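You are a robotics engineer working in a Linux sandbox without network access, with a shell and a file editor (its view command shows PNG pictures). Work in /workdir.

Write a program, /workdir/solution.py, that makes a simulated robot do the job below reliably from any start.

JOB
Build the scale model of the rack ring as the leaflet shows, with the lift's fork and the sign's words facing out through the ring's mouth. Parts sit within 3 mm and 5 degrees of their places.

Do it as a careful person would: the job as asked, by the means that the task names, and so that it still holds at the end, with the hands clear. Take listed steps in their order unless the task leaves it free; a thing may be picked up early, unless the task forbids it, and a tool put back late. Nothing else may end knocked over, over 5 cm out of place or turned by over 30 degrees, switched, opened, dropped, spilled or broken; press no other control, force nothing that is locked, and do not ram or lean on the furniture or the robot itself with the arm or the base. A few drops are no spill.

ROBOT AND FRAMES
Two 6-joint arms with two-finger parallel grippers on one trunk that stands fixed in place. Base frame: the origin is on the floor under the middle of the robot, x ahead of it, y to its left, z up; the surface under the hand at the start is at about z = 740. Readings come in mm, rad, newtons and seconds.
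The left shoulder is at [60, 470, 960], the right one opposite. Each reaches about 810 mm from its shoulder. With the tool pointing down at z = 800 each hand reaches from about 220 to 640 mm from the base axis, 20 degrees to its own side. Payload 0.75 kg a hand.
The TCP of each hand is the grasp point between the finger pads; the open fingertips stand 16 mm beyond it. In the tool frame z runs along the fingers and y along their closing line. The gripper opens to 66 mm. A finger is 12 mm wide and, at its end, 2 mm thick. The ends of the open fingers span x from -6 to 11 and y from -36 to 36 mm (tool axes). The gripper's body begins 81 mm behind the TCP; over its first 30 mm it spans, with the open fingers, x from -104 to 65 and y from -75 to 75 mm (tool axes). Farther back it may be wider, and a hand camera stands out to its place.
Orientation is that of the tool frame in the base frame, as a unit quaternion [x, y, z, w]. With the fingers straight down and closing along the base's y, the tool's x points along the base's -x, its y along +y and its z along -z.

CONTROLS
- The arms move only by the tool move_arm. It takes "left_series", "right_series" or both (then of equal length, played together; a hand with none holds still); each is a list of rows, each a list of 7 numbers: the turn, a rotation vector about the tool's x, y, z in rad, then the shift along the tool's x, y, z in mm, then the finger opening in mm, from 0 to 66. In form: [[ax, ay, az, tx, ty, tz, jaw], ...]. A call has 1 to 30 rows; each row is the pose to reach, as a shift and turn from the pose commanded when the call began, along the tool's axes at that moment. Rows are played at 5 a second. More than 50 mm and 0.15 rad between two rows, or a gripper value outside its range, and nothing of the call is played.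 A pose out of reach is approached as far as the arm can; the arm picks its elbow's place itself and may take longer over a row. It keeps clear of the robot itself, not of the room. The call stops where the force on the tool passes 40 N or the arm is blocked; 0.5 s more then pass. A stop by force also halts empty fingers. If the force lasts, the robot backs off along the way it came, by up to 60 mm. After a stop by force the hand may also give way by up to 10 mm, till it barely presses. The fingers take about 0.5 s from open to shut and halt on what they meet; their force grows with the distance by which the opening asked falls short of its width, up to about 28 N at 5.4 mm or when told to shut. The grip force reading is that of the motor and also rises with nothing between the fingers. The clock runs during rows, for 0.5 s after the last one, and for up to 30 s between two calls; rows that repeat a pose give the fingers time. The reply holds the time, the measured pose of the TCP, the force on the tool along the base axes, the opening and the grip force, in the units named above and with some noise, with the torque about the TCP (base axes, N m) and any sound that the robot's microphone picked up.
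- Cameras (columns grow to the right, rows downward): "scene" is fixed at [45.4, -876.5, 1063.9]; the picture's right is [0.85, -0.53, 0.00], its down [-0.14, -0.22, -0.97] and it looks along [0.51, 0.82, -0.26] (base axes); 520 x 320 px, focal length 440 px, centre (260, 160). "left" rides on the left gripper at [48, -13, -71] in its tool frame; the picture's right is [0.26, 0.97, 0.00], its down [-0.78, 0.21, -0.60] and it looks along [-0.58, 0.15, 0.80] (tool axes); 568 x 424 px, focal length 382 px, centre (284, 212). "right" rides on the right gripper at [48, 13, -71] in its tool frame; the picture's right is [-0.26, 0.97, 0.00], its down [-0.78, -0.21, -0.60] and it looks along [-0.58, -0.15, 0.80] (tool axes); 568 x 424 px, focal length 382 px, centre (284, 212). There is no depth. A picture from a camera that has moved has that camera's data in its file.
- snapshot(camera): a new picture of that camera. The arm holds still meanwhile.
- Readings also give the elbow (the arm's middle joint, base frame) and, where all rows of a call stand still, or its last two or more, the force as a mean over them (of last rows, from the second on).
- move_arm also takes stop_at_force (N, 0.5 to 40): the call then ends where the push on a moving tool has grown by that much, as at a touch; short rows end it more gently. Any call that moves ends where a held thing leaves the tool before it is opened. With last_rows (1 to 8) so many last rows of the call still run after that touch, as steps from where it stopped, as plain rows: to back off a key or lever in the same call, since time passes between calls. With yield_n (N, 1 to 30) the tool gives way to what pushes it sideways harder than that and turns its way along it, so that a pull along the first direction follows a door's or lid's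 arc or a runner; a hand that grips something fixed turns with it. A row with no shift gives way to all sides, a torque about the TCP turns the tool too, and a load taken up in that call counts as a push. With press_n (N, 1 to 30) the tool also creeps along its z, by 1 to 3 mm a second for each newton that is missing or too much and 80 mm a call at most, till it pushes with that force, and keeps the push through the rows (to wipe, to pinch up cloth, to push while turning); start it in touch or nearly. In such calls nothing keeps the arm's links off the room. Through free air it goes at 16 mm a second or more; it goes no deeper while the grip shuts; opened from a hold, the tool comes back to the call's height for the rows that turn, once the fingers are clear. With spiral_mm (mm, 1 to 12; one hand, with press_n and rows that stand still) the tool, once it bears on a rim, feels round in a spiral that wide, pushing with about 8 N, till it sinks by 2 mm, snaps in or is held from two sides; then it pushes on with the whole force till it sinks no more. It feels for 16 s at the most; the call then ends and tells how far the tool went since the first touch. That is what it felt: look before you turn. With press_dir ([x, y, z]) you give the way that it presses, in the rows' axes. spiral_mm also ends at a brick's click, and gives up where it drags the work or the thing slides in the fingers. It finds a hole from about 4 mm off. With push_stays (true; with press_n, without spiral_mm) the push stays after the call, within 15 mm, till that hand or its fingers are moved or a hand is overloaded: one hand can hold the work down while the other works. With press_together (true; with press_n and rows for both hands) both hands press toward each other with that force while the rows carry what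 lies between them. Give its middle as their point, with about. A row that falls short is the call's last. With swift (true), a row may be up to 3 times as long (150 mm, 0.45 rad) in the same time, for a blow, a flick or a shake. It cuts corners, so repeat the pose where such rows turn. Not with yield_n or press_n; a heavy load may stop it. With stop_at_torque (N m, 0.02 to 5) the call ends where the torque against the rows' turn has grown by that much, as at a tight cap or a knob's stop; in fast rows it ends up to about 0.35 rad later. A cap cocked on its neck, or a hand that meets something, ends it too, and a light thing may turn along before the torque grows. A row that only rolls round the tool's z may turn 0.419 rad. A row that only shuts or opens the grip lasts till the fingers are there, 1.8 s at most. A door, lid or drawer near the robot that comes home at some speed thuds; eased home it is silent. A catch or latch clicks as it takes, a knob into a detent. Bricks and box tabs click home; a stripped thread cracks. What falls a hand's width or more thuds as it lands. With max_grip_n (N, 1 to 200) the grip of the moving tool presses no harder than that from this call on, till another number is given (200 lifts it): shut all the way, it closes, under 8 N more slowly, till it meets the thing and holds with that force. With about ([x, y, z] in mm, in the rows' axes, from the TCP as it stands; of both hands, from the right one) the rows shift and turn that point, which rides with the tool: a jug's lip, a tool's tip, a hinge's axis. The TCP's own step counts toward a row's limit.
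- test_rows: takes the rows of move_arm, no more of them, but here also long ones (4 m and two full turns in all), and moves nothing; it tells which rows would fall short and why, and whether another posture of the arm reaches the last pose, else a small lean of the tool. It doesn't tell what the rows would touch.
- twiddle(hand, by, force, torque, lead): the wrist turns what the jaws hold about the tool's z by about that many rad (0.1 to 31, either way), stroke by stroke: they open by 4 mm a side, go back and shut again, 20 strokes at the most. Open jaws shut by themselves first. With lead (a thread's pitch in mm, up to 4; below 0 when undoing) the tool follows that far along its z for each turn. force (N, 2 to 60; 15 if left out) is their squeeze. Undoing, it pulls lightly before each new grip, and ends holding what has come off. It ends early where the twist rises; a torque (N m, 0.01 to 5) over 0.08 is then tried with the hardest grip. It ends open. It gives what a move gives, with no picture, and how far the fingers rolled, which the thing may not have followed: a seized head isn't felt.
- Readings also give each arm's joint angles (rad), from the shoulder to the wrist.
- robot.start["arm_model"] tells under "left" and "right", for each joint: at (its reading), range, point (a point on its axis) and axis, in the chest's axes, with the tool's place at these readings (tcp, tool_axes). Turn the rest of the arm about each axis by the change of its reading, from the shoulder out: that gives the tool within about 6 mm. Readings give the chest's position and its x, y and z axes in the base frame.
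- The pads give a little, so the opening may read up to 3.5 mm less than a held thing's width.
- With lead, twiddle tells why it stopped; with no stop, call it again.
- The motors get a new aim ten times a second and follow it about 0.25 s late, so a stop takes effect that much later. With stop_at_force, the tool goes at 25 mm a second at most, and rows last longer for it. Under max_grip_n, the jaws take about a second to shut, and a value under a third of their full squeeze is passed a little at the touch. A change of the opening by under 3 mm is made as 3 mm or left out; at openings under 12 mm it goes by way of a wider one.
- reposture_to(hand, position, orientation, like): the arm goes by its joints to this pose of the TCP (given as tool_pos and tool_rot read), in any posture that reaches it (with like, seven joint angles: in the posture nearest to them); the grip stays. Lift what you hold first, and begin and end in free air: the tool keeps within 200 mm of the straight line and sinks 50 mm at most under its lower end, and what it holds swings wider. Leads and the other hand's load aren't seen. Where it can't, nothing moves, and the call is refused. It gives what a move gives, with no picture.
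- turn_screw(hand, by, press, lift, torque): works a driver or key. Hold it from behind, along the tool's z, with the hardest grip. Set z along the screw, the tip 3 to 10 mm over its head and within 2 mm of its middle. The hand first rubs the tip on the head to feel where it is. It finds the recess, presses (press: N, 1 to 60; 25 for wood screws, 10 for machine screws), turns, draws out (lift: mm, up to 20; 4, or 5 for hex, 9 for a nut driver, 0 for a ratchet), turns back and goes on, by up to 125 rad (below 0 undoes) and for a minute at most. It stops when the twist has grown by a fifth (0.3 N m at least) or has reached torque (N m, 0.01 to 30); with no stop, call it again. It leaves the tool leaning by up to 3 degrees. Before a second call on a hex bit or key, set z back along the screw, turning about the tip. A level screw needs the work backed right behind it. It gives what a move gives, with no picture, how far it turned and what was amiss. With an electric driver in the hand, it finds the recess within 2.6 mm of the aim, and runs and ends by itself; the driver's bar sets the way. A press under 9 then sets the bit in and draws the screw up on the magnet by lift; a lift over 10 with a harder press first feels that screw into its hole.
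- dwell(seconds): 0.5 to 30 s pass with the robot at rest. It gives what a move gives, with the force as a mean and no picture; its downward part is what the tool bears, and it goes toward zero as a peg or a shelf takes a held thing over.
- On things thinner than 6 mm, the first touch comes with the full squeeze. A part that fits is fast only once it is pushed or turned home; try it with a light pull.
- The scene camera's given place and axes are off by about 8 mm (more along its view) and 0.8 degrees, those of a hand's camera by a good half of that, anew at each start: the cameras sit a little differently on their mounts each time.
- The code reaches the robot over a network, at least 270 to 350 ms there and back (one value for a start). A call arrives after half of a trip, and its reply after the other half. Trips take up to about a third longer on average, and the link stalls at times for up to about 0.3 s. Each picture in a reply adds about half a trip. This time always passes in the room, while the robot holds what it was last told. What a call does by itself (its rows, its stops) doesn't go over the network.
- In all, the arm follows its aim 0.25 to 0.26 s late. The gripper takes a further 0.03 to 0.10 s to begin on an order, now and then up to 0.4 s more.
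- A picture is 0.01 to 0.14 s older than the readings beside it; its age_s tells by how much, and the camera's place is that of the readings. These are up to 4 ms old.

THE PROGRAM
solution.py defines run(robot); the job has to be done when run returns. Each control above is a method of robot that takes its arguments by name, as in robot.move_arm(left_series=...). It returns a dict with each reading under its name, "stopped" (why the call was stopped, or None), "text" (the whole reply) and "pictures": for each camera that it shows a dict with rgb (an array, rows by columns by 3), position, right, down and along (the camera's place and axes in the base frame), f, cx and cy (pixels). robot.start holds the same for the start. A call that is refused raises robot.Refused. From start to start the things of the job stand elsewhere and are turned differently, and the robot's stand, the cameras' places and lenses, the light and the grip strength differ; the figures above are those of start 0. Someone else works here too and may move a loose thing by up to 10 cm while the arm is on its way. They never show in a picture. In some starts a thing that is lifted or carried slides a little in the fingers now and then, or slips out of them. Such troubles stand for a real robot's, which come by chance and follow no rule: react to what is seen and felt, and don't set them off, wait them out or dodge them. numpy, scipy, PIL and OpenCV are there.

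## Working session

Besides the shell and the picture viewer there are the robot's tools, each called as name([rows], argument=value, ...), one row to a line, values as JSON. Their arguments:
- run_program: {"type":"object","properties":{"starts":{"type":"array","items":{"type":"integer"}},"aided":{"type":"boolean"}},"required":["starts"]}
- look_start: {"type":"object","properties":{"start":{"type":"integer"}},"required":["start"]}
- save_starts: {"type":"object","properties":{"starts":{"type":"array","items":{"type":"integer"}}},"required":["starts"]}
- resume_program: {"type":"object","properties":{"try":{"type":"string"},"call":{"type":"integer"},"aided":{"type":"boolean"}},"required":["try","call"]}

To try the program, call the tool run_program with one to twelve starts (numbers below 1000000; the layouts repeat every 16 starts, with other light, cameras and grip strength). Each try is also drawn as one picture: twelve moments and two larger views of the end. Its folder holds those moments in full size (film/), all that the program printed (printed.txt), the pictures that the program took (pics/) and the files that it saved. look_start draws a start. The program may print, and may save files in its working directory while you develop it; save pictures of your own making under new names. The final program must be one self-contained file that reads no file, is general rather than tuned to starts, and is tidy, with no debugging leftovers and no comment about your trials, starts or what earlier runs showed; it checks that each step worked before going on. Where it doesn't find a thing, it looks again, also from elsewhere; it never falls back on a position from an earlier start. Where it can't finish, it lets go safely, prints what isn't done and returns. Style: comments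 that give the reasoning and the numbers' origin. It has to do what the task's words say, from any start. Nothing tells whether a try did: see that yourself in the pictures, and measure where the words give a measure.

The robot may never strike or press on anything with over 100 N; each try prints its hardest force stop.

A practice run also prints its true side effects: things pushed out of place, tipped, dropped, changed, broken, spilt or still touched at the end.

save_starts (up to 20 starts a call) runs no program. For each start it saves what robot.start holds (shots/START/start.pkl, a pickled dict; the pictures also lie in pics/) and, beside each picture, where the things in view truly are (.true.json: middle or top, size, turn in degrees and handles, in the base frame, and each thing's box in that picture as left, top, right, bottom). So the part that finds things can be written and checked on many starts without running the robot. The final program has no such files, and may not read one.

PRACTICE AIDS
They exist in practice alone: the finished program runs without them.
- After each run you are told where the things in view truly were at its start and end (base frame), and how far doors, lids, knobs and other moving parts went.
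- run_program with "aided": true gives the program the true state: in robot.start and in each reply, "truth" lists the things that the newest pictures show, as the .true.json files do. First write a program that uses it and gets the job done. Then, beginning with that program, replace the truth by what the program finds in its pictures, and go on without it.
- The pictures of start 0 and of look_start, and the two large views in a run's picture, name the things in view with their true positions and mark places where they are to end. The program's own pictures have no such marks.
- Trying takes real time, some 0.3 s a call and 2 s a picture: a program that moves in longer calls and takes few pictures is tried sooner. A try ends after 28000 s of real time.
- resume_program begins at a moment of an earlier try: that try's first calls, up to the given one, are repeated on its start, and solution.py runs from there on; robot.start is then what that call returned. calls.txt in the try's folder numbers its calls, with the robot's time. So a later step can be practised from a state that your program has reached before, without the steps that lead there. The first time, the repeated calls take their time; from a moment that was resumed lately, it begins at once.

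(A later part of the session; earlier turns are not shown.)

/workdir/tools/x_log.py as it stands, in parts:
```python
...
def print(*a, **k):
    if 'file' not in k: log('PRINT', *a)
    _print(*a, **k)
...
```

View /workdir/view/a.png

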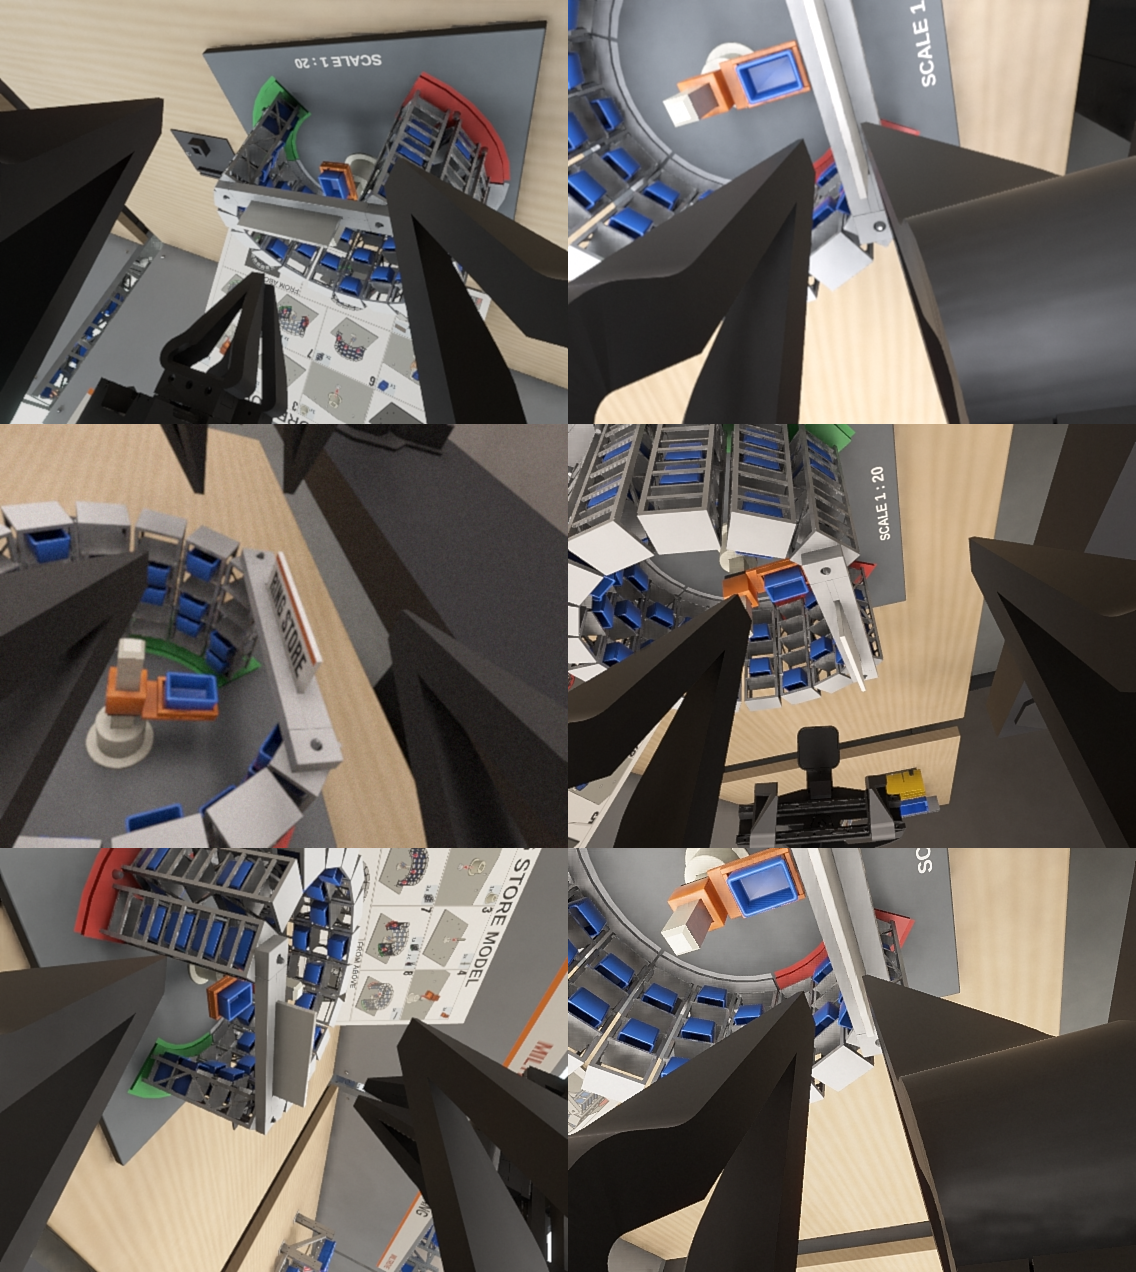

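```bash
cd /workdir && grep -h "found sign\|found holder\|found board" runs/026_start*/log.txt; grep -A14 "ADVANCE sign" runs/026_start4/log.txt | cut -c1-200; cat src/e_fit.py
```

```text
[86 192s]   found board [449.48 -16.87 740.  ] -94
[86 192s]   found holder [ 502.44 -232.69  740.96] -89
[86 192s]   found sign [ 565.11 -233.02  744.32] 90
[87 206s]   found board [431.77  96.6  740.  ] -92
[87 206s]   found holder [ 455.09 -131.51  739.58] -89
[87 206s]   found sign [ 516.84 -130.47  744.4 ] 90
[88 206s]   found board [430.04 -89.87 740.  ] -84
[88 206s]   found holder [ 455.88 -330.28  739.84] -90
[88 206s]   found sign [ 518.2  -328.65  744.24] 90
[91 219s]   found board [412.8   23.65 740.  ] -93
[91 219s]   found holder [ 455.62 -229.47  741.33] -89
[91 219s]   found sign [ 518.05 -229.53  744.25] 91
[949 1372s] ======== ADVANCE sign
[949 1372s] PICK sign right cost 0.2 lean 8 at [ 518.2  -328.65  744.24] spot None
[950 1378s]   travel right to [ 519.45 -340.52  831.57] miss [ 0.13 -0.35 -0.13  1.42  0.3   0.74] width 15.2
[952 1379s] m101  sign 72/0.84 [-0.11  0.39  0.01 -0.54 -0.26 -1.99]
[953 1381s]   glide miss [ 0.07 -0.31  0.26  0.09  0.3   1.12]
[955 1382s] m102  sign 81/0.80 [ 0.02 -0.15 -0.02  0.08 -0.55 -0.52]
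[956 1384s]   glide miss [-0.1  -0.09 -0.15  0.6  -0.78  1.15]
[957 1386s]   glide miss [ 0.31 -0.39 -0.1   0.72  0.48  0.75]
[958 1387s]    slide [-0. -0. -2.] -> [-0.52 -0.09 -2.39] F [0.5, -0.5, 1.7] z 782.2
[958 1387s]   poised [-0.29 -0.26  0.02  0.44 -0.25  8.38]
[959 1388s]     creep [-0.16 -0.4  -2.12] -> [-0.26  0.39 -1.37] F [1.7, 0.5, 0.3] [-0.34 -0.31  0.13  0.84  0.    7.01]
[960 1389s]     creep [ 5.4  -3.88  1.2 ] -> [-0.3  -0.46 -2.78] F [-6.6, 0.2, 1.4] [ 0.32 -0.24  0.51  0.36  0.46  4.23]
[961 1390s]     creep [-1.04  1.6  -3.16] -> [ 0.31 -0.49 -1.82] F [-3.9, -0.5, 2.6] [ 0.28 -0.22  0.43 -0.14  0.14  2.4 ]
[962 1391s]     creep [ 0.    0.   -2.12] -> [ 0.71 -0.16 -1.17] F [-2.2, -0.7, 1.9] [ 0.09 -0.22  0.37 -0.3  -0.61  1.23]
[963 1392s]     creep [-3.16  2.24 -0.04] -> [ 0.22 -0.   -0.06] F [-0.6, 0.2, 1.0] [ 0.04 -0.22  0.36 -0.3  -0.84  1.17]
# ======================================================================================
# Fitting shapes to pictures by their edges
# ======================================================================================

class Var:
    """A pose that a fit may change, with what is known of it beforehand.

    spread is the doubt in its three turns (degrees) and its three shifts (mm); None holds it fixed."""

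    def __init__(self, T, spread=None):
        self.T, self.prior, self.spread, self.free = T, T, spread, spread is not None
        if self.free:
            self.info = np.diag((np.asarray(spread) * np.repeat([DEG, 1], 3)) ** -2)


def product(chain):
    T = np.eye(4)
    for var in chain:
        T = T @ var.T
    return T


def leverage(chain, P, direction, index):
    """How far the nudges of a chain's free Vars move world points along the given directions."""
    J, parent = np.zeros((len(P), 6 * len(index))), np.eye(4)
    for var in chain:
        here = parent @ var.T
        if var in index:
            k, R = 6 * index[var], parent[:3, :3]
            J[:, k:k + 6] += np.c_[np.cross(P - here[:3, 3], direction) @ R, direction @ R]
        parent = here
    return J


def soften(edges, blur):
    """Blur a field of edges so that a lone edge keeps its size, and no crowd of them passes 1."""
    pairs = np.ascontiguousarray(edges, np.complex64)[..., None].view(np.float32)
    soft = cv2.GaussianBlur(pairs, (0, 0), blur).view(np.complex64)[..., 0] * blur * 2.5
    return soft / np.maximum(np.abs(soft), 1)


class Picture:
    """One picture, with its gradients in brightness and two colour differences."""

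    # Colour differences are weighted up: white parts on pale wood differ mostly in hue.
    MIX = np.array([[0.333, 0.333, 0.333], [0.7, -0.7, 0], [0.5, 0.5, -1.0]], np.float32)

    def __init__(self, shot):
        self.rgb = np.asarray(shot["rgb"], np.uint8)
        self.f, self.c = float(shot["f"]), np.array([shot["cx"], shot["cy"]]) - 0.5
        axes = np.c_[shot["right"], shot["down"], shot["along"]]
        self.given = pose(Rotation.from_matrix(axes).as_matrix(), shot["position"])
        self.size = np.array(self.rgb.shape[1::-1])
        image = cv2.GaussianBlur(self.rgb.astype(np.float32) @ self.MIX.T, (0, 0), 0.6)
        self.gx = cv2.Sobel(image, -1, 1, 0, scale=1 / 8)
        self.gy = cv2.Sobel(image, -1, 0, 1, scale=1 / 8)
        self.grain = max(0.7, float(np.percentile(np.hypot(norm(self.gx), norm(self.gy)), 40)))
        self.glare = cv2.erode(cv2.blur(self.rgb[..., 1], (3, 3)), np.ones((5, 5))) > 245  # white shows no edge here
        self.fields = {}

    def thin(self):
        """Edges, one pixel wide, as numbers of size up to 1 whose angle is twice their normal's.

        Summed along a shape's edges, true edges then add up while clutter cancels out."""
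        g = (self.gx * self.gx - self.gy * self.gy).sum(2) + 2j * (self.gx * self.gy).sum(2)
        full, angle = np.sqrt(np.abs(g)).astype(np.float32), np.angle(g).astype(np.float32) / 2
        rows, columns = np.indices(full.shape, np.float32)
        size = np.maximum(full - 1.8 * self.grain, 0)
        for sign in (1, -1):
            size *= full >= cv2.remap(full, columns + sign * np.cos(angle), rows + sign * np.sin(angle), cv2.INTER_LINEAR)
        return size / (size + 2) * np.exp(2j * angle)

    def field(self, blur):
        if blur not in self.fields:
            self.fields[blur] = np.pad(soften(self.thin, blur), 1)
        return self.fields[blur]

    def agreement(self, uv, normal, blur):
        """From -1 to 1: how well the picture shows an edge with this normal at these pixels."""
        at = np.clip(np.rint(uv).astype(int) + 1, 0, self.size + 1)
        return (self.field(blur)[at[..., 1], at[..., 0]] * (normal[..., 0] - 1j * normal[..., 1]) ** 2).real

    def project(self, P):
        """Pixels of points given in the camera's frame."""
        return self.f * P[..., :2] / np.maximum(P[..., 2:], 1.0) + self.c

    def inside(self, uv, margin=2):
        return ((uv > margin) & (uv < self.size - 1 - margin)).all(-1)

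    def edges_near(self, uv, normal, reach, most=4):
        """The strongest edges across each normal: their offsets (px) and their credibility (0 to 1)."""
        steps = np.arange(-reach - 1, reach + 2)
        along = normal[:, ::-1] * [-1, 1]
        across, askew = 0, 0
        for side in (-1.2, 0, 1.2):  # a short stretch of the edge evens out grain and jags
            at = (uv + side * along)[:, None] + steps[:, None] * normal[:, None]
            gx, gy = (cv2.remap(g, at.astype(np.float32), None, cv2.INTER_CUBIC) for g in (self.gx, self.gy))
            across = across + (gx * normal[:, :1, None] + gy * normal[:, 1:, None]) / 3
            askew = askew + (gx * along[:, :1, None] + gy * along[:, 1:, None]) / 3
        across, askew = norm(across), norm(askew)[:, 1:-1]
        before, here, after = across[:, :-2], across[:, 1:-1], across[:, 2:]
        peak = (here >= before) & (here > after)
        offset = steps[1:-1] + 0.5 * (after - before) / np.maximum(2 * here - before - after, 1e-6)
        strength = np.maximum(here - 2 * askew - 1.2 * self.grain, 0) * peak
        # Sharpening leaves a faint echo beside each strong edge.
        strength *= here > 0.3 * cv2.dilate(here.astype(np.float32), np.ones((1, 7)))
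        best = np.argsort(-strength, 1)[:, :most]
        strength = np.take_along_axis(strength, best, 1)
        return np.take_along_axis(offset, best, 1).clip(-reach - 1, reach + 1), strength / (strength + 3.0)


class Sight:
    """One shape in one picture. Camera and shape are each placed by a chain of Vars."""

    def __init__(self, picture, camera, shape, chain, blockers=()):
        self.picture, self.camera, self.shape, self.chain = picture, camera, shape, chain
        self.blockers = blockers  # blockers: (shape, chain, mm to grow it by)

    def relative(self):
        return inv(product(self.camera)) @ product(self.chain)

    def unhidden(self, eye, P, keep):
        keep = keep[~self.shape.hides(eye, P[keep], -self.shape.plump)]
        here = product(self.chain)
        for other, chain, grow in self.blockers:
            if len(keep):
                to_other = inv(product(chain)) @ here
                keep = keep[~other.hides(carry(to_other, eye), carry(to_other, P[keep]), grow)]
        return keep

    def choose(self, margin=2):
        """Pick the edge points that can be seen, and weigh them by the length of edge they stand for."""
        shape, picture, M = self.shape, self.picture, self.relative()
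        eye, P = inv(M)[:3, 3], carry(M, shape.P)
        facing = np.einsum("nkd,nd->nk", shape.faces, eye - shape.P)
        keep = np.flatnonzero((P[:, 2] > 15) & picture.inside(picture.project(P), margin) & (facing.prod(1) <= 0))
        keep = self.unhidden(eye, shape.P, keep)
        uv = picture.project(P[keep])
        along = picture.project(carry(M, shape.P[keep] + 0.1 * shape.step[keep])) - uv
        length, along = 10 * norm(along), unit(along)
        weight = shape.weight[keep] * np.minimum(length / 4, 1)
        if len(keep) > 1:  # two edges within 2.5 px blur into one that lies at neither
            i, j = cKDTree(uv).query_pairs(4.0, output_type="ndarray").T
            apart = np.abs(cross2(along[i], uv[j] - uv[i]))
            close = (np.abs(cross2(along[i], along[j])) < 0.25) & (apart > 0.35) & (apart < 2.5)
            close &= shape.edge[keep[i]] != shape.edge[keep[j]]
            weight[np.unique(np.r_[i[close], j[close]])] *= 0.25
        self.keep, self.uv, self.weight = keep, uv, weight
        self.normal = along[:, ::-1] * [1, -1]

    def measure(self, reach):
        self.choose()
        self.offset = self.credit = np.zeros((0, 4))
        if len(self.keep):
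            self.offset, self.credit = self.picture.edges_near(self.uv, self.normal, reach)

    def errors(self, blur):
        """Per point: how far (px) the matching edge lies along the normal, and how sure the match is."""
        uv = self.picture.project(carry(self.relative(), self.shape.P[self.keep]))
        miss = self.offset - ((uv - self.uv) * self.normal).sum(1)[:, None]
        like = self.credit * np.exp(-0.5 * (miss / blur) ** 2)
        total = like.sum(1)
        return (like * miss).sum(1) / (total + 1e-9), total / (total + 0.12)

    def equations(self, index, sure, noise):
        """The px that each free Var's nudges move the points across their edges, and the points' weights."""
        C = product(self.camera)
        P = carry(product(self.chain), self.shape.P[self.keep])
        Pc = carry(inv(C), P)
        slope = np.c_[self.normal, -(self.normal * Pc[:, :2]).sum(1) / Pc[:, 2]] * self.picture.f / Pc[:, 2:]
        slope = slope @ C[:3, :3].T
        # Points of one edge share its errors, so a long edge counts less than its points.
        w, edge = self.weight * sure, self.shape.edge[self.keep]
        w = w / (1 + np.bincount(edge, w)[edge] / 12) / noise ** 2
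        return leverage(self.chain, P, slope, index) - leverage(self.camera, P, slope, index), w

    def colours(self):
        """For each coloured patch in view, its colour and whether the picture shows it there."""
        M, seen = self.relative(), []
        eye = inv(M)[:3, 3]
        P = np.array([p for _, p, _ in self.shape.patches]).reshape(-1, 3)
        uv = self.picture.project(carry(M, P))
        for k in self.unhidden(eye, P, np.flatnonzero(self.picture.inside(uv))):
            colour, point, normal = self.shape.patches[k]
            if unit(eye - point) @ normal > 0.25:
                rgb = cv2.getRectSubPix(self.picture.rgb, (3, 3), tuple(uv[k])).mean((0, 1))
                seen.append((colour, is_colour(colour, rgb)))
        return seen


def is_colour(name, rgb):
    """Told mostly by hue, with wide limits, as exposure and colour cast vary a lot."""
    hue, saturation, value = cv2.cvtColor(np.float32([[rgb]]), cv2.COLOR_RGB2HSV)[0, 0]
    return {"red": (hue < 16 or hue > 335) and saturation > 0.22, "orange": 10 < hue < 48 and saturation > 0.45,
            "green": 85 < hue < 170 and saturation > 0.15, "blue": 195 < hue < 250 and saturation > 0.3,
            "grey": saturation < 0.25, "pale": saturation < 0.25 and value > 50, "dark": saturation < 0.3 and value < 190}[name]


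def cross2(a, b):
    return a[..., 0] * b[..., 1] - a[..., 1] * b[..., 0]


def free_vars(sights):
    return {v: k for k, v in enumerate(dict.fromkeys(v for s in sights for v in s.camera + s.chain if v.free))}


def fit(sights, reaches):
    """Move the free Vars till the shapes' edges lie on the pictures' edges; returns their covariance.

    Every point is drawn softly to all edges near it, and the softness shrinks with the reach (px)."""
    index = free_vars(sights)
    for reach in reaches:
        for s in sights:
            s.measure(reach)
        for blur in np.geomspace(reach / 2, max(reach / 5, 0.6), 4):
            H = block_diag(*(v.info for v in index))
            g = H @ np.concatenate([gap(v.prior, v.T) for v in index])
            for s in sights:
                if len(s.keep):
                    miss, sure = s.errors(blur)
                    J, w = s.equations(index, sure, 0.6 * blur)
                    H += J.T @ (w[:, None] * J)
                    g += J.T @ (w * miss)
            for v, step in zip(index, np.linalg.solve(H, g).reshape(-1, 6)):
                v.T = nudged(v.T, step)
    return np.linalg.inv(H)


def support(sights):
    """How many points' worth of edge should show, and the share of it that does."""
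    due = found = 0.0
    for s in sights:
        s.measure(3)
        sure, glare = s.errors(0.9)[1], s.picture.glare[tuple(np.rint(s.uv).astype(int).T[::-1])]
        due, found = due + s.weight @ np.where(glare, 0.25 + 0.75 * sure, 1), found + s.weight @ sure
    return due, found / (due + 1e-9)


def colour_match(sights, unseen=1.0):
    """The share of patches that look right, for the colour that does worst; `unseen` where none is in view."""
    seen = [patch for s in sights for patch in s.colours()]
    return min((np.mean([right for name, right in seen if name == colour]) for colour, _ in seen), default=unseen)


def scan(sights, moves, blur, margin=-20):
    """How well the pictures would fit if the shape were moved so (poses in its own frame)."""
    score = np.zeros(len(moves))
    for s in sights:
        s.choose(margin)
        every = 1 + len(s.keep) // 100
        P, step, weight = s.shape.P[s.keep[::every]], s.shape.step[s.keep[::every]], s.weight[::every] * every
        for k in range(0, len(moves), 4000):
            M = s.relative() @ moves[k:k + 4000]
            uv = s.picture.project(carry(M, P))
            along = unit(s.picture.project(carry(M, P + 0.1 * step)) - uv)
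            score[k:k + 4000] += s.picture.agreement(uv, along[..., ::-1] * [1, -1], blur) @ weight
    return score


def jog(var, sights):
    """Try a shape's Var all over its wide doubts (2.5 mm or degrees and more), so that a fit begins at the right edges."""
    chain, pitch = sights[0].chain, np.repeat([1.2 / sights[0].shape.radius / DEG, 1.2], 3)
    rows = grid(*(within(1.6 * doubt, step) if doubt >= 2.5 else [0] for doubt, step in zip(var.spread, pitch)))
    tried, rest = changes(rows), product(chain[chain.index(var) + 1:])
    tried = pose(tried[:, :3, :3] @ var.T[:3, :3], var.T[:3, 3] + rows[:, 3:])
    score = scan(sights, inv(var.T @ rest) @ tried @ rest, 2.5) / (sum(s.weight.sum() for s in sights) + 10)
    var.T = tried[np.argmax(score - 0.015 * norm(rows / var.spread) ** 2)]


def aim_search(sights, turn_by, roll_by, blur=2.0, most=3):
    """The likeliest turns of the camera (up to so many rad) that bring the shapes onto the picture's edges."""
    for s in sights:
        s.choose()
    if sum(len(s.keep) for s in sights) < 5:
        return []
    picture, camera = sights[0].picture, product(sights[0].camera)
    P = np.vstack([carry(s.relative(), s.shape.P[s.keep]) for s in sights])
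    normal, weight = np.vstack([s.normal for s in sights]), np.hstack([s.weight for s in sights])
    some = np.linspace(0, len(P) - 1, min(len(P), 260)).astype(int)
    P, normal, weight = P[some], normal[some], weight[some]
    pitch = 1.5 * blur / picture.f
    spread = np.sqrt(np.mean(norm(picture.project(P) - picture.project(P).mean(0)) ** 2)) + 1
    pans = np.arange(-turn_by, turn_by + 1e-9, pitch)
    rolls = np.linspace(-roll_by, roll_by, 1 + 2 * int(np.ceil(roll_by * spread / (1.5 * blur))))
    axis = unit(P.mean(0))
    across = unit(np.cross(Y, axis))
    turns = Rotation.from_rotvec(grid(pans, pans) @ np.array([across, np.cross(axis, across)])).as_matrix()
    score = np.array([picture.agreement(picture.project((P @ rot(axis * roll).T) @ turns.transpose(0, 2, 1)),
                                        normal, blur) @ weight for roll in rolls])
    best = score.max(0).reshape(len(pans), -1).astype(np.float32)
    peaks = np.flatnonzero(best == cv2.dilate(best, np.ones((5, 5))))
    peaks = peaks[np.argsort(-best.flat[peaks])][:most]
    return [camera @ pose((turns[k] @ rot(axis * rolls[score[:, k].argmax()])).T) for k in peaks]
```

```bash
cd /workdir && cat tools/rep.py && cat src/c_shape.py | sed -n 1,134p
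```

```text
# offline replay of a logged measure call
exec(open('/workdir/tools/dev.py').read())
import json
_h=open('/workdir/tools/x_log.py').read(); exec(_h[_h.index('def state_of'):_h.index('class Tap')])
_U=np.r_[[1/DEG]*3,1,1,1]
class _R: pass
_B={}
def bench(run):
    if run not in _B:
        r=_R(); r.start=load(f'/workdir/runs/{run}/start.pkl'); _B[run]=Builder(r)
    return _B[run]
def picture(run,index):
    fs=sorted((f for f in glob.glob(f'/workdir/runs/{run}/pics/*.png') if not os.path.basename(f).startswith('000_')),key=lambda f:int(os.path.basename(f).split('_')[0]))
    f=fs[index-1]; j=json.load(open(f[:-3]+'json')); j['rgb']=cv2.imread(f)[...,::-1]
    return Picture(j)
def unpack(run,b,packed):
    arms={a.side:a for a in b.arms}; views=[]
    for side,index,reads,widths in packed:
        v=View(b.arms,arms[side],picture(run,index))
        v.reads={a:(a.read if np.array_equal(a.read,reads[s]) else reads[s]) for s,a in arms.items()}; v.widths={a:widths[s] for s,a in arms.items()}; views.append(v)
    return views
def replay(run,n):
    m=load(f'/workdir/runs/{run}/m_{n:03d}.pkl'); b=bench(run); restore(b,m['state'])
    doubts={b.things[k]:v for k,v in m['doubts'].items()}
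    return b,unpack(run,b,m['views']),doubts,next(a for a in b.arms if a.side==m['worker'])
def show(run,ns,scale=1.5,cols=2,name='view/a.png'):
    ims=[]
    for n in ns:
        b,views,doubts,w=replay(run,n); got={}
        keep=Scene.keep; sup=support
        init=Scene.__init__
        def spy(self,*a,**k): init(self,*a,**k); got['scene']=self
        Scene.__init__=spy
        amiss=b.measure(views,doubts,w); Scene.__init__=init
        ss=got['scene'].sights(views,doubts)
        for v in views:
            own=[s for s in ss if s.view is v]
            im=draw(own,scale) if own else cv2.resize(v.picture.rgb,None,fx=scale,fy=scale)
            cv2.putText(im,f'm{n} {v.arm.side} '+str([t.name for t in amiss]),(5,18),0,0.6,(255,255,0),2); ims.append(im)
    sheet(ims,cols,name)
if __name__=='__main__' and len(sys.argv)>2 and sys.argv[0].endswith('rep.py'): show(sys.argv[1],list(map(int,sys.argv[2:])))
# ======================================================================================
# Shapes: convex solids, which hide things and collide, and points along the visible edges
# ======================================================================================

def rect(x0, x1, y0, y1):
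    return np.array([[x0, y0], [x1, y0], [x1, y1], [x0, y1]], float)


def square(width):
    return rect(-width / 2, width / 2, -width / 2, width / 2)


def arc(radius, first, last, pieces):
    a = np.linspace(first, last, pieces + 1) * DEG
    return radius * np.c_[np.cos(a), np.sin(a)]


def circle(radius, pieces=24):
    return arc(radius, 0, 360, pieces)[:-1]


def at_height(outline, z):
    return np.c_[outline, np.full(len(outline), float(z))]


class Solid:
    """A convex body as its corners and its planes (normal, offset; negative inside)."""

    def __init__(self, corners):
        self.corners = np.asarray(corners, float)
        box = np.c_[np.r_[np.eye(3), -np.eye(3)], np.r_[-self.corners.max(0), self.corners.min(0)]]
        self.planes = np.unique(np.r_[ConvexHull(self.corners).equations, box].round(5), axis=0)
        self.centre = (self.corners.min(0) + self.corners.max(0)) / 2
        self.radius = norm(self.corners - self.centre).max()

    def distance(self, P):
        """Signed distance of points; a little too small off the corners, which errs on the safe side."""
        return (P @ self.planes[:, :3].T + self.planes[:, 3]).max(-1)

    def hides(self, eye, P, grow):
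        """Which of the points lie behind this body (grown by so many mm), seen from the eye."""
        rays = P - eye
        u = np.clip(rays @ (self.centre - eye) / (rays * rays).sum(1), 0, 1)
        near = np.flatnonzero(norm(eye + u[:, None] * rays - self.centre) < self.radius + 2 * max(grow, 0))
        hidden = np.zeros(len(P), bool)
        if len(near):
            outside = self.planes[:, :3] @ eye + self.planes[:, 3] - grow
            rate = rays[near] @ self.planes[:, :3].T
            rate[np.abs(rate) < 1e-9] = 1e-9
            meet = -outside / rate
            enter = np.where(rate < 0, meet, 0).max(1)
            leave = np.where(rate > 0, meet, 1).min(1)
            hidden[near] = np.maximum(enter, 0) < np.minimum(leave, 1)
        return hidden


class Shape:
    """A rigid thing as the cameras see it. Edge points lie `spacing` mm apart, up to `plump` mm within its solids."""

    def __init__(self, spacing, plump=0.12):
        self.spacing, self.plump = spacing, plump
        self.solids, self.rows, self.patches = [], [], []
        self.lines = 0

    def count(self, length):
        return max(1, int(round(length / self.spacing)))

    def line(self, a, b, weight=1.0, faces=None):
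        """An edge from a to b. With faces (two normals) it shows only where it is the outline."""
        a, b = np.asarray(a, float), np.asarray(b, float)
        n = self.count(norm(b - a))
        faces = np.zeros(6) if faces is None else np.ravel(faces)
        for u in (np.arange(n) + 0.5) / n:
            self.rows.append(np.r_[a + u * (b - a), (b - a) / n, faces, weight, self.lines])
        self.lines += 1

    def curve(self, points, weight=1.0):
        """A row of short lines that count as one edge."""
        first = self.lines
            self.lines = first
            self.line(a, b, weight)

    def loop(self, points, weight=1.0):
        closed = np.r_[points, points[:1]]
        if len(points) > 8:
            self.curve(closed, weight)
        else:
            for a, b in zip(closed, closed[1:]):
                self.line(a, b, weight)

    def body(self, low, high, edges=(1, 1, 1), solid=True, rounded=False):
        """A body between two rings of points; edges weighs its low ring, its sides and its high ring."""
        if solid:
            self.solids.append(Solid(np.r_[low, high]))
        if edges[0]:
            self.loop(low, edges[0])
        if edges[2]:
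            self.loop(high, edges[2])
        if edges[1]:
            normals = unit(np.cross(np.roll(low, -1, 0) - low, high - low))
            for k in range(len(low)):
                self.line(low[k], high[k], edges[1], (normals[k - 1], normals[k]) if rounded else None)

    def prism(self, outline, z0, z1, edges=(1, 1, 1), top=None, place=np.eye(4), **options):
        low, high = at_height(outline, z0), at_height(outline if top is None else top, z1)
        self.body(carry(place, low), carry(place, high), edges, **options)

    def patch(self, colour, points, normal=Z):
        """Points of the surface that show this colour."""
        self.patches += [(colour, np.asarray(p, float), np.asarray(normal, float)) for p in points]

    def done(self):
        rows = np.array(self.rows)
        self.P, self.step, self.faces = rows[:, :3], rows[:, 3:6], rows[:, 6:12].reshape(-1, 2, 3)
        self.weight, self.edge = rows[:, 12], rows[:, 13].astype(int)
        self.corners = np.vstack([s.corners for s in self.solids])
        self.centre = (self.corners.min(0) + self.corners.max(0)) / 2
        self.radius = norm(self.corners - self.centre).max()
        return self

    def distance(self, P):
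        return np.min([s.distance(P) for s in self.solids], 0)

    def hides(self, eye, P, grow):
        hidden = np.zeros(len(P), bool)
        rays = P - eye
        u = np.clip(rays @ (self.centre - eye) / (rays * rays).sum(1), 0, 1)
        near = np.flatnonzero(norm(eye + u[:, None] * rays - self.centre) < self.radius + 2 * max(grow, 0))
        if len(near):
            hidden[near] = np.any([s.hides(eye, P[near], grow) for s in self.solids], 0)
        return hidden
```

```bash
cd /workdir && awk '/ADVANCE green/{f=1} f{print} /m83/{exit}' runs/026_start13/log.txt | cut -c1-230 | grep -v "glide miss"; python tools/rep.py 026_start13 80 82 83
```

```text
[664 1064s] ======== ADVANCE green
[664 1064s] PICK green-footed rack section right cost 0.0 lean 8 at [ 636.1  -383.7   740.68] spot None
[665 1070s]   travel right to [ 632.05 -380.82  906.53] miss [ 0.2   0.35  0.09 -0.52 -0.64 -0.67] width 44.2
[667 1072s] m76  green-fo 163/0.84 [-0.03 -0.18 -0.02  0.54  0.41 -0.03]
[670 1075s] m77  green-fo 178/0.83 [ 0.11  0.15  0.09 -0.31 -0.05  0.4 ]
[673 1079s]    slide [-0. -0. -2.] -> [-0.38  0.47 -2.32] F [8.1, -0.2, 0.1] z 862.5
[673 1079s]   poised [-0.18  0.08  0.09  0.41 -1.93  9.42]
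[674 1080s]     creep [ 0.16 -6.16 -0.92] -> [-0.58 -0.99 -2.35] F [8.4, 2.1, 0.1] [-0.08 -0.04  0.13  0.34 -0.76  7.08]
[675 1082s]     creep [-0.16 -0.76 -1.92] -> [ 0.26 -1.58 -1.09] F [8.7, 1.7, 1.0] [-0.12  0.01  0.11 -0.78  0.38  5.99]
[676 1082s]     creep [-0.44  1.16 -2.12] -> [-0.34 -0.32 -1.53] F [8.9, 1.4, 0.1] [-0.09 -0.01  0.12 -0.68  0.84  4.46]
[677 1084s]     creep [-0.76  5.12 -3.32] -> [-0.12  1.08 -2.22] F [8.8, 0.3, 0.1] [-0.23  0.08  0.13  0.01 -0.    2.23]
[678 1085s]     creep [ 0.  -0.6 -3. ] -> [ 0.86  0.85 -0.18] F [6.4, 0.6, 0.7] [-0.41  0.27  0.24 -0.25 -1.22  2.05]
[679 1086s]     creep [ 0.44 -4.96  3.76] -> [-0.64 -0.76 -0.12] F [4.6, 0.9, -0.8] [-0.27  0.12  0.25 -0.13 -0.2   1.93]
[680 1087s]     creep [-0.6  -0.16 -3.  ] -> [-0.89 -0.43 -2.73] F [9.1, 2.3, 0.0] [-0.18  0.01  0.26  0.38  0.68 -0.79]
[680 1087s]   home_in depth 0 True creeps 7 off [-0.18  0.01  0.26  0.38  0.68 -0.79]
[681 1089s]   grip [38.4 32.4 26.4  0.   0. ] width 30.4 force 25.8 moved [ 0.14 -0.24  0.03  0.59  0.55  0.02]
[684 1092s] m78  green-fo 186/0.83 [-0.1  -0.16  0.2   0.25 -0.5   0.31]
[684 1092s] INSERT green-footed rack section green
[685 1099s]   travel left to [ 330.17  401.39 1010.94] miss [ 0.14 -0.27  0.08  0.17  1.89  0.94] width 44.8
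[687 1111s]   travel right to [ 376.5  -118.14  901.18] miss [-0.46  0.16  0.24 -1.59 -0.72 -1.76] width 30.4
[689 1112s] m79  green-fo 187/0.83 [ 0.01  0.16 -0.03 -0.31  0.04 -0.13]
[691 1114s] m80  board 25/0.87 [ 0.08  0.28  0.04  0.23 -1.17  0.18] | green-fo 187/0.84 [-0.02 -0.   -0.02  0.01 -0.02  0.  ]
[695 1120s] m81  board 37/0.85 [-0.22  0.01  0.12  0.2   0.2   0.08] | green-fo 187/0.82 [-0.17  0.05 -0.   -0.05 -0.34  0.07]
[698 1124s]    slide [-0. -0. -2.] -> [ 0.19  0.03 -2.85] F [-0.2, -0.3, 1.3] z 768.4
[698 1124s]   poised [ 0.    0.06  0.   -0.27 -0.32  7.54]
[700 1125s] m82  board 42/0.85 [-0.02 -0.09  0.    0.15  0.37  0.1 ] | green-fo 187/0.77 [-0.09  0.21  0.04 -0.41 -0.13 -0.06]
[701 1127s]     creep [-0.6   1.2  -1.64] -> [ 0.52  0.26 -1.83] F [-0.5, 0.1, 1.1] [ 0.22 -0.11 -0.02 -0.47  0.1   5.41]
[702 1128s]     creep [-3.    2.56 -2.12] -> [-0.81  0.58 -1.76] F [0.7, -0.2, 1.3] [ 0.15 -0.09  0.06  0.46 -0.06  3.63]
[703 1129s]     creep [ 0.48  0.32 -1.48] -> [-0.27  0.22 -1.29] F [-0.5, -0.5, 2.3] [ 0.21 -0.13  0.07  0.87  0.04  2.36]
[704 1130s]     creep [ 3.76 -3.88 -0.04] -> [ 1.22 -1.48 -1.4 ] F [-0.4, -0.2, 0.5] [ 0.33 -0.22  0.08 -0.78  0.79  0.99]
[705 1131s]     creep [-1.04  6.76  2.68] -> [-0.08  1.67 -0.56] F [-4.8, -4.6, -0.9] [ 0.83 -0.35 -0.08  0.51  0.42  0.57]
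[706 1132s]     creep [ 0.16  0.   -3.16] -> [ 0.19  0.75 -1.3 ] F [-2.9, -3.6, 0.8] [ 0.78 -0.33 -0.05  0.75 -0.38 -0.74]
[707 1133s]     creep [ 0.44  0.32 -1.52] -> [ 0.12  0.21 -0.24] F [-5.3, -5.7, 3.4] [ 0.8  -0.34 -0.05  0.77 -0.59 -0.98]
[708 1134s]     creep [ 1.36 -0.92 -1.48] -> [-0.08 -0.16 -0.78] F [-3.4, -4.2, 3.8] [ 0.89 -0.34 -0.04  0.75 -0.23 -1.73]
[709 1135s]     creep [ 0.88 -0.56 -1.08] -> [ 0.1   0.14 -4.23] F [-3.9, -3.8, 0.0] [ 1.09 -0.35 -0.05  0.77 -0.02 -5.89]
[709 1135s]   home_in depth 2.5 True creeps 9 off [ 1.09 -0.35 -0.05  0.77 -0.02 -5.89]
[710 1136s]    slide [ 0.22 -0.17 -2.11] -> [ 0.08  0.05 -0.11] F [-1.2, -0.6, 2.6] z 754.5
[711 1137s]    slide [ 0.18 -0.2  -2.  ] -> [ 0.07 -0.08 -0.48] F [-0.6, -1.1, 3.5] z 754.0
[712 1138s]    slide [ 0.09 -0.13 -2.  ] -> [ 0.09  0.45 -1.21] F [-1.7, -1.1, 6.4] z 752.8
[713 1139s]    slide [ 0.1  -0.67 -2.  ] -> [ 0.05  0.26 -0.15] F [-1.6, -2.1, 8.4] z 752.7
[714 1140s]    slide [ 0.07 -1.13 -2.  ] -> [ 0.38  0.2  -0.25] F [1.0, 1.2, 13.1] z 752.4
[715 1141s]    slide [-0. -0. -2.] -> [-0.08  0.04 -0.13] F [0.6, -0.4, 13.7] z 752.3
[715 1141s]   lowered to -0.4337013081722034
[716 1143s]   grip [29.4 35.4 44.4 44.4] width 44.5 force 0.1 moved [ 0.14  0.    0.05 -0.01  0.33  0.36]
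[719 1146s] m83 AMISS ['green-footed rack section'] board 84/0.54 [0. 0. 0. 0. 0. 0.] | green-fo 179/0.04 [0. 0. 0. 0. 0. 0.]
```

View /workdir/view/a.png

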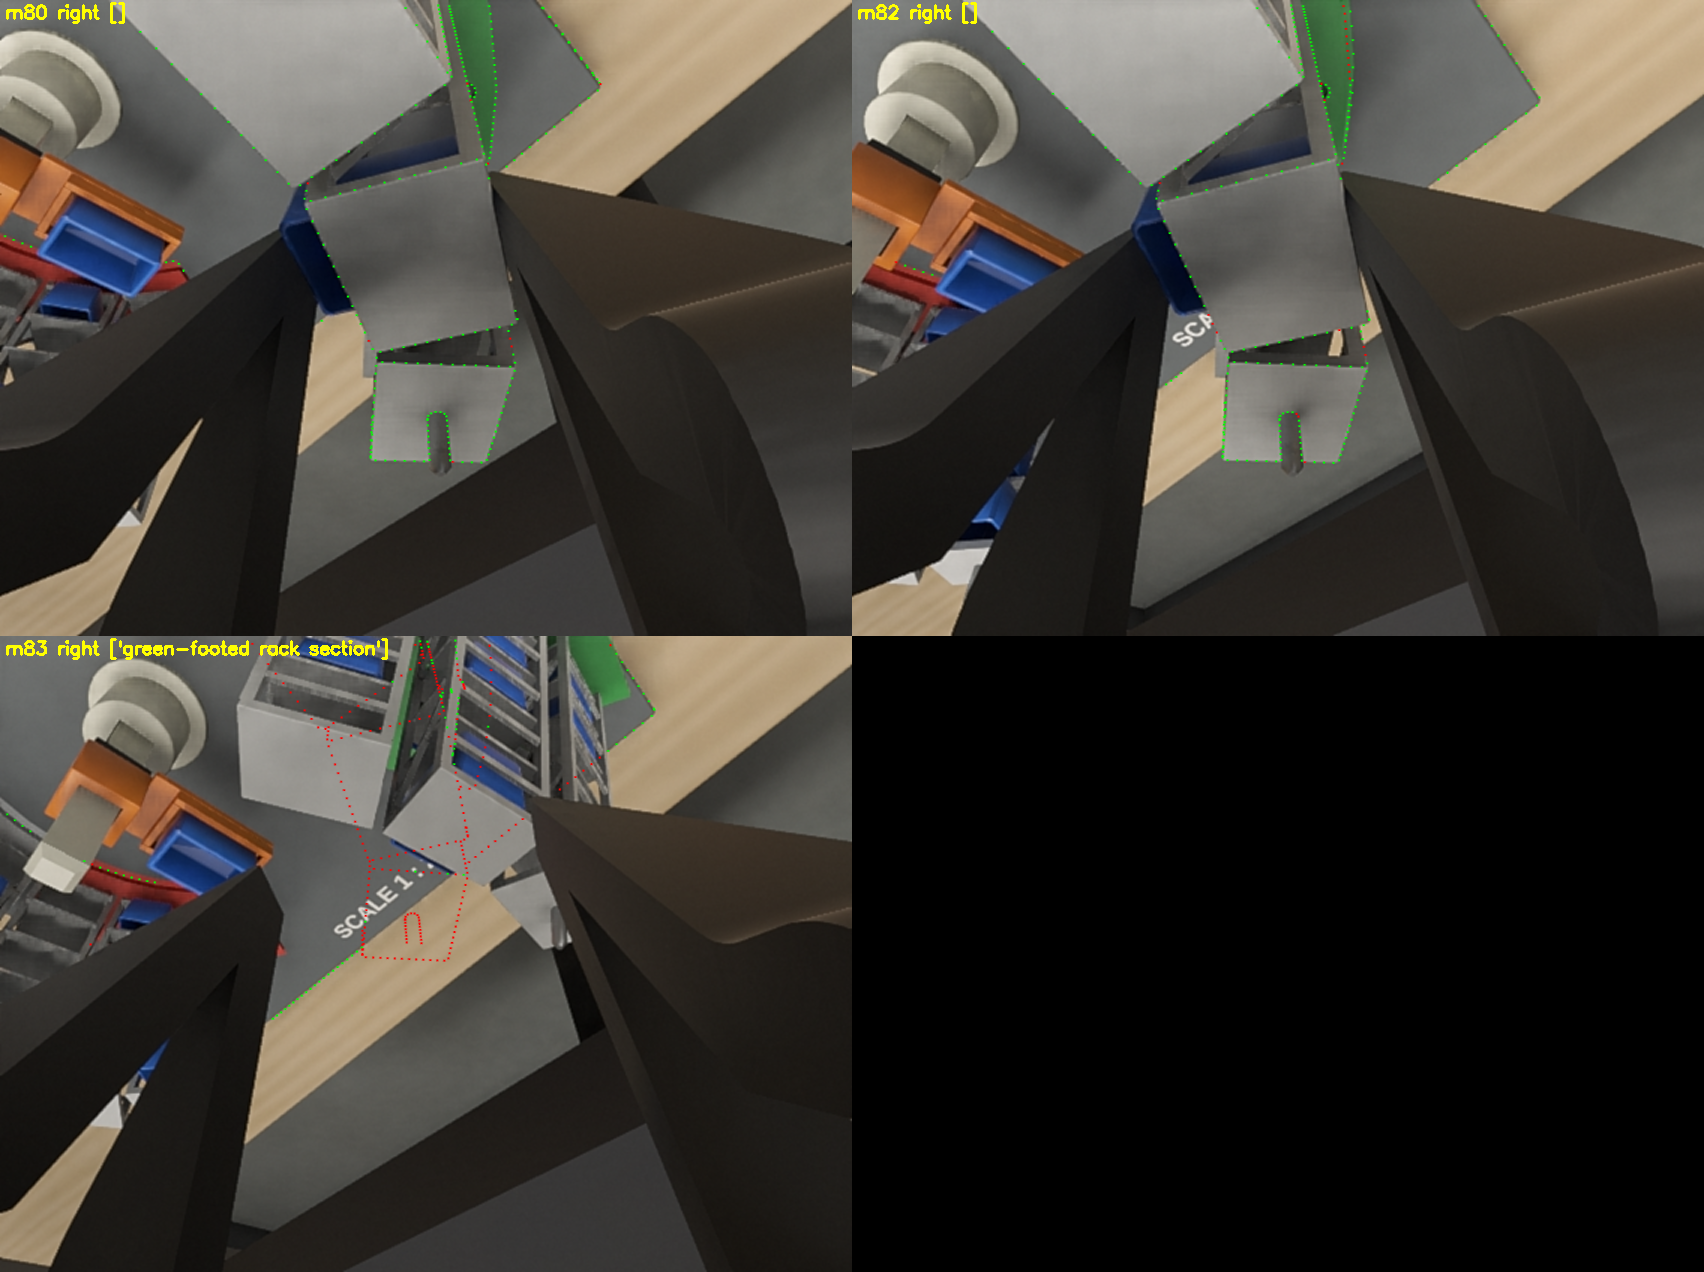

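```bash
cd /workdir && sed -n '712,724p' runs/026_start13/calls.txt | cut -c1-260; echo; awk '/ADVANCE green/{f=1} f{print} /SITS green/{exit}' runs/026_start3/log.txt | cut -c1-200 | grep -v "glide miss" | tail -32; grep -h " grip \[38" runs/026_start*/log.txt | cut -c1-70
```

```text
712 1138.0 s move_arm
713 1139.1 s move_arm
714 1140.2 s move_arm
715 1141.2 s move_arm
716 1143.0 s move_arm
717 1144.9 s move_arm
718 1146.2 s dwell
719 1146.6 s snapshot
720 1153.1 s move_arm
721 1156.9 s move_arm
722 1158.2 s dwell
723 1158.6 s snapshot
724 1161.9 s move_arm

[826 1209s]     creep [ 0.   -0.44 -2.12] -> [-0.24  0.01  0.03] F [1.0, 3.0, 0.1] [ 0.56  0.05 -0.09  0.43 -0.41  1.73]
[827 1210s]     creep [-0.12 -0.32 -2.24] -> [-0.17  0.08 -0.  ] F [2.9, 3.2, 0.7] [ 0.56  0.05 -0.07  0.6  -0.41  1.73]
[827 1210s]   home_in depth 2.5 False creeps 9 off [ 0.56  0.05 -0.07  0.6  -0.41  1.73]
[830 1213s]    slide [-0. -0. -2.] -> [-0.49  1.02 -0.36] F [0.6, 0.8, 1.3] z 767.6
[830 1213s]   poised [-0.15 -0.    0.04  2.04 -0.63  8.75]
[832 1214s] m86  board 38/0.81 [-0.14 -0.11  0.08  0.37  0.28 -0.2 ] | green-fo 131/0.58 [-1.34  2.16 -0.02 -4.01 -2.33  0.09]
[835 1219s]    slide [-0. -0. -2.] -> [0.39 0.19 0.09] F [5.0, 7.7, -1.4] z 770.2
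[835 1219s]   poised [-0.2   0.05  0.07  0.68 -0.6  11.42]
[837 1220s] m87  board 42/0.78 [-0.11  0.13 -0.04  0.11  0.21  0.63] | green-fo 132/0.59 [ 0.02  0.03  0.03 -0.05  0.04 -0.01]
[838 1222s]     creep [-2.56  1.36 -2.28] -> [ 0.24 -0.11 -1.65] F [4.4, 6.0, -1.3] [-0.51  0.14 -0.03  0.18 -0.47  8.85]
[839 1223s]     creep [-1.4   0.48 -1.8 ] -> [-0.18 -0.53 -2.02] F [5.4, 6.4, -0.8] [-0.48  0.17 -0.15  0.03  0.19  6.85]
[840 1224s]     creep [-0.64  0.32 -3.44] -> [-0.47 -0.51 -3.1 ] F [5.6, 6.0, -1.6] [-0.55  0.1  -0.27  0.33  0.78  3.7 ]
[841 1225s]     creep [ 0.12  0.32 -1.64] -> [0.07 0.2  0.11] F [3.8, 5.3, -0.9] [-0.65  0.14 -0.21  0.29  0.34  3.8 ]
[842 1226s]     creep [-0.04 -0.12 -3.6 ] -> [0.74 1.12 0.29] F [3.1, 4.2, -0.8] [-1.02  0.1  -0.36  0.36 -1.66  3.98]
[843 1227s]     creep [-0.12 -1.08  1.68] -> [-0.36 -0.24 -0.58] F [4.0, 4.9, 0.4] [-0.95  0.11 -0.25  0.49 -1.19  3.42]
[844 1228s]     creep [ 4.2  -3.32  2.12] -> [-0.69 -1.37 -0.24] F [2.7, 3.7, -1.4] [-0.65  0.1   0.1   0.29  0.75  3.26]
[845 1229s]     creep [ 0.28 -0.16 -2.68] -> [-0.24 -0.32 -1.66] F [4.0, 5.4, -1.3] [-0.74  0.07  0.1   0.37  0.97  1.56]
[846 1230s]     creep [ 0.44  0.16 -2.08] -> [ 0.72 -0.67 -1.54] F [3.5, 5.1, -0.3] [-0.89  0.05  0.18 -0.58  0.82 -0.02]
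[847 1231s]     creep [-5.24  3.6  -3.44] -> [ 0.74  1.31 -0.46] F [4.2, 3.5, -0.3] [-1.38  0.17  0.01 -0.71 -1.57 -0.54]
[848 1232s]     creep [-0.2  -0.12 -3.44] -> [ 0.05  0.42 -0.59] F [2.2, 3.1, 0.1] [-1.5   0.21 -0.05 -0.59 -2.18 -1.14]
[849 1233s]     creep [-0.04 -0.2  -2.44] -> [-0.09  0.32 -0.69] F [1.2, 2.0, 0.5] [-1.62  0.14 -0.19 -0.17 -2.57 -1.9 ]
[850 1234s]     creep [-0.16  0.   -1.36] -> [ 0.14  0.29 -0.65] F [-0.5, -0.6, 0.3] [-1.69  0.16 -0.23 -0.17 -3.01 -2.55]
[850 1234s]   home_in depth 2.5 True creeps 13 off [-1.69  0.16 -0.23 -0.17 -3.01 -2.55]
[851 1235s]    slide [-1.44 -2.06 -5.  ] -> [-3.23  0.73 -5.54] F [2.5, 4.9, 3.1] z 752.0
[852 1236s]    slide [ 1.33 -3.39 -2.  ] -> [-1.4  -0.45 -1.78] F [3.3, 7.3, 5.1] z 750.1
[853 1237s]    slide [ 0. -0. -2.] -> [-0.03  0.09 -0.09] F [3.3, 4.7, 5.5] z 750.1
[854 1238s]    slide [ 0. -0. -2.] -> [-0.2   0.22 -0.1 ] F [2.2, 5.1, 6.9] z 749.9
[855 1239s]    slide [ 0. -0. -2.] -> [-0.4   0.73 -0.23] F [3.0, 5.7, 7.3] z 749.6
[855 1239s]   lowered to -2.790067404148658
[856 1241s]   grip [29.4 35.4 44.4 44.4] width 44.1 force 0.5 moved [-0.12 -0.05  0.11  0.14 -0.32  0.45]
[859 1244s] m88  board 151/0.86 [-0.19  0.24  0.08  0.03  0.33  0.75] | green-fo 167/0.79 [-2.29  0.88  2.63  5.99  9.13  2.75]
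[859 1244s] SITS green-footed rack section False [  0.16   0.26   2.49 -14.69   1.59  -0.52] vs partner [ 0.26 -0.16  2.49  2.02 14.64 -0.57]
[390 670s]   grip [38.4 32.4 26.4  0.   0. ] width 29.8 force 25.7 mov
[423 727s]   grip [38.4 32.4 26.4  0.   0. ] width 30.7 force 25.8 mov
[480 814s]   grip [38.4 32.4 26.4  0.   0. ] width 23.7 force 26.5 mov
[555 915s]   grip [38.4 32.4 26.4  0.   0. ] width 30.4 force 25.6 mov
[620 1002s]   grip [38.4 32.4 26.4  0.   0. ] width 21.8 force 25.3 mo
[681 1089s]   grip [38.4 32.4 26.4  0.   0. ] width 30.4 force 25.8 mo
[491 762s]   grip [38.4 32.4 26.4  0.   0. ] width 23.2 force 33.0 mov
[607 909s]   grip [38.4 32.4 26.4  0.   0. ] width 30.5 force 33.0 mov
[682 1010s]   grip [38.4 32.4 26.4  0.   0. ] width 29.7 force 32.5 mo
[742 1089s]   grip [38.4 32.4 26.4  0.   0. ] width 21.8 force 33.3 mo
[800 1171s]   grip [38.4 32.4 26.4  0.   0. ] width 23.2 force 33.0 mo
[913 1329s]   grip [38.4 32.4 26.4  0.   0. ] width 30.4 force 33.0 mo
[344 572s]   grip [38.4 32.4 26.4  0.   0. ] width 23.2 force 33.1 mov
[403 653s]   grip [38.4 32.4 26.4  0.   0. ] width 23.2 force 32.9 mov
[702 1014s]   grip [38.4 32.4 26.4  0.   0. ] width 30.4 force 32.0 mo
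[770 1107s]   grip [38.4 32.4 26.4  0.   0. ] width 22.6 force 33.0 mo
[833 1197s]   grip [38.4 32.4 26.4  0.   0. ] width 29.4 force 32.7 mo
[388 660s]   grip [38.4 32.4 26.4  0.   0. ] width 30.5 force 32.6 mov
[419 720s]   grip [38.4 32.4 26.4  0.   0. ] width 30.5 force 32.3 mov
[479 802s]   grip [38.4 32.4 26.4  0.   0. ] width 30.5 force 32.6 mov
[564 920s]   grip [38.4 32.4 26.4  0.   0. ] width 29.8 force 32.8 mov
[627 1018s]   grip [38.4 32.4 26.4  0.   0. ] width 21.8 force 32.8 mo
[690 1108s]   grip [38.4 32.4 26.4  0.   0. ] width 29.5 force 33.5 mo
```

```bash
cd /workdir && cat > solution.py <<'EOF'
def run(robot):
    robot.snapshot(camera="right")
    for k in range(5):
        r = robot.move_arm(right_series=[[0,0,0,0,0,-2.5,44.4],[0,0,0,0,0,-5,44.4],[0,0,0,0,0,-5,44.4]])
        print(r["right_tool_pos"], r["right_contact_force"], r["right_width"])
        robot.snapshot(camera="right")
EOF
```

```text
(no output)
```

resume_program(try="026_start13", call=716, aided=true)

```text
start 13: the program ran to its end; ended at 1153 s after 11 calls; force stops 0; side effects: ring section4 is still touched; picture: runs/027_start13/film.png
truly, at the start (base frame, mm): model board middle [453.0, -14.0, 750.0], turned -95.0 degrees; red footed rack section middle [436.0, 440.0, 800.0], turned -163.0 degrees; rack section middle [302.0, 361.0, 794.0], turned 68.0 degrees; rack section middle [416.0, 271.0, 794.0], turned -97.0 degrees; rack section middle [557.0, 229.0, 794.0], turned 22.0 degrees; green footed rack section middle [640.0, -381.0, 800.0], turned -35.0 degrees; model pedestal middle [446.0, -289.0, 753.0], turned 169.0 degrees; model lift mast middle [507.0, -230.0, 788.0], turned -90.0 degrees; model lift fork middle [362.0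, -205.0, 749.0], turned 111.0 degrees; model bin middle [264.0, -94.0, 748.0], turned 177.0 degrees; model tie beam middle [374.0, -419.0, 744.0], turned -88.0 degrees; model sign middle [569.0, -230.0, 760.0], turned -90.0 degrees
truly, at the end (base frame, mm): model board middle [453.0, -13.0, 750.0], turned -95.0 degrees; red footed rack section middle [411.0, 77.0, 812.0], turned 25.0 degrees; rack section middle [496.0, -104.0, 806.0], turned -154.0 degrees; rack section middle [553.0, -21.0, 806.0], turned -94.0 degrees; rack section middle [511.0, 69.0, 806.0], turned -34.0 degrees; green footed rack section middle [393.0, -94.0, 818.0], turned 154.0 degrees; model pedestal middle [453.0, -13.0, 765.0], turned 86.0 degrees; model lift mast middle [452.0, -13.0, 807.0], turned -94.0 degrees; model lift fork middle [430.0, -11.0, 809.0], turned -94.0 degrees; model bin middle [415.0, -10.0, 809.0], turned 86.0 degrees; model tie beam middle [374.0, -419.0, 744.0], turned -88.0 degrees; leaflet middle [770.0, 94.0, 873.0], turned -94.0 degrees
[395.4, -92.2, 868.6] [1.3, 1.0, -2.2] 44.5
[393.6, -93.8, 869.8] [-1.5, -0.6, -2.7] 44.5
[394.5, -94.9, 871.9] [-0.3, 0.1, -2.3] 44.5
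[395.0, -95.3, 877.3] [0.2, 0.2, -3.0] 44.5
[395.8, -95.3, 882.3] [0.3, 0.4, -3.1] 44.5
```

```bash
cd /workdir && ls runs/027_start13/pics | tail -14; python - <<'EOF'
from PIL import Image
import glob
fs=sorted(glob.glob('runs/027_start13/pics/*right.png'), key=lambda f:int(f.split('/')[-1].split('_')[0]))[-6:]
W=Image.new('RGB',(568*3,424*2))
for i,f in enumerate(fs): W.paste(Image.open(f).convert('RGB'),(568*(i%3),424*(i//3)))
W.save('view/a.png')
EOF
```

```text
775_right.json
775_right.png
777_right.json
777_right.png
779_right.json
779_right.png
781_right.json
781_right.png
783_right.json
783_right.png
785_right.json
785_right.png
```

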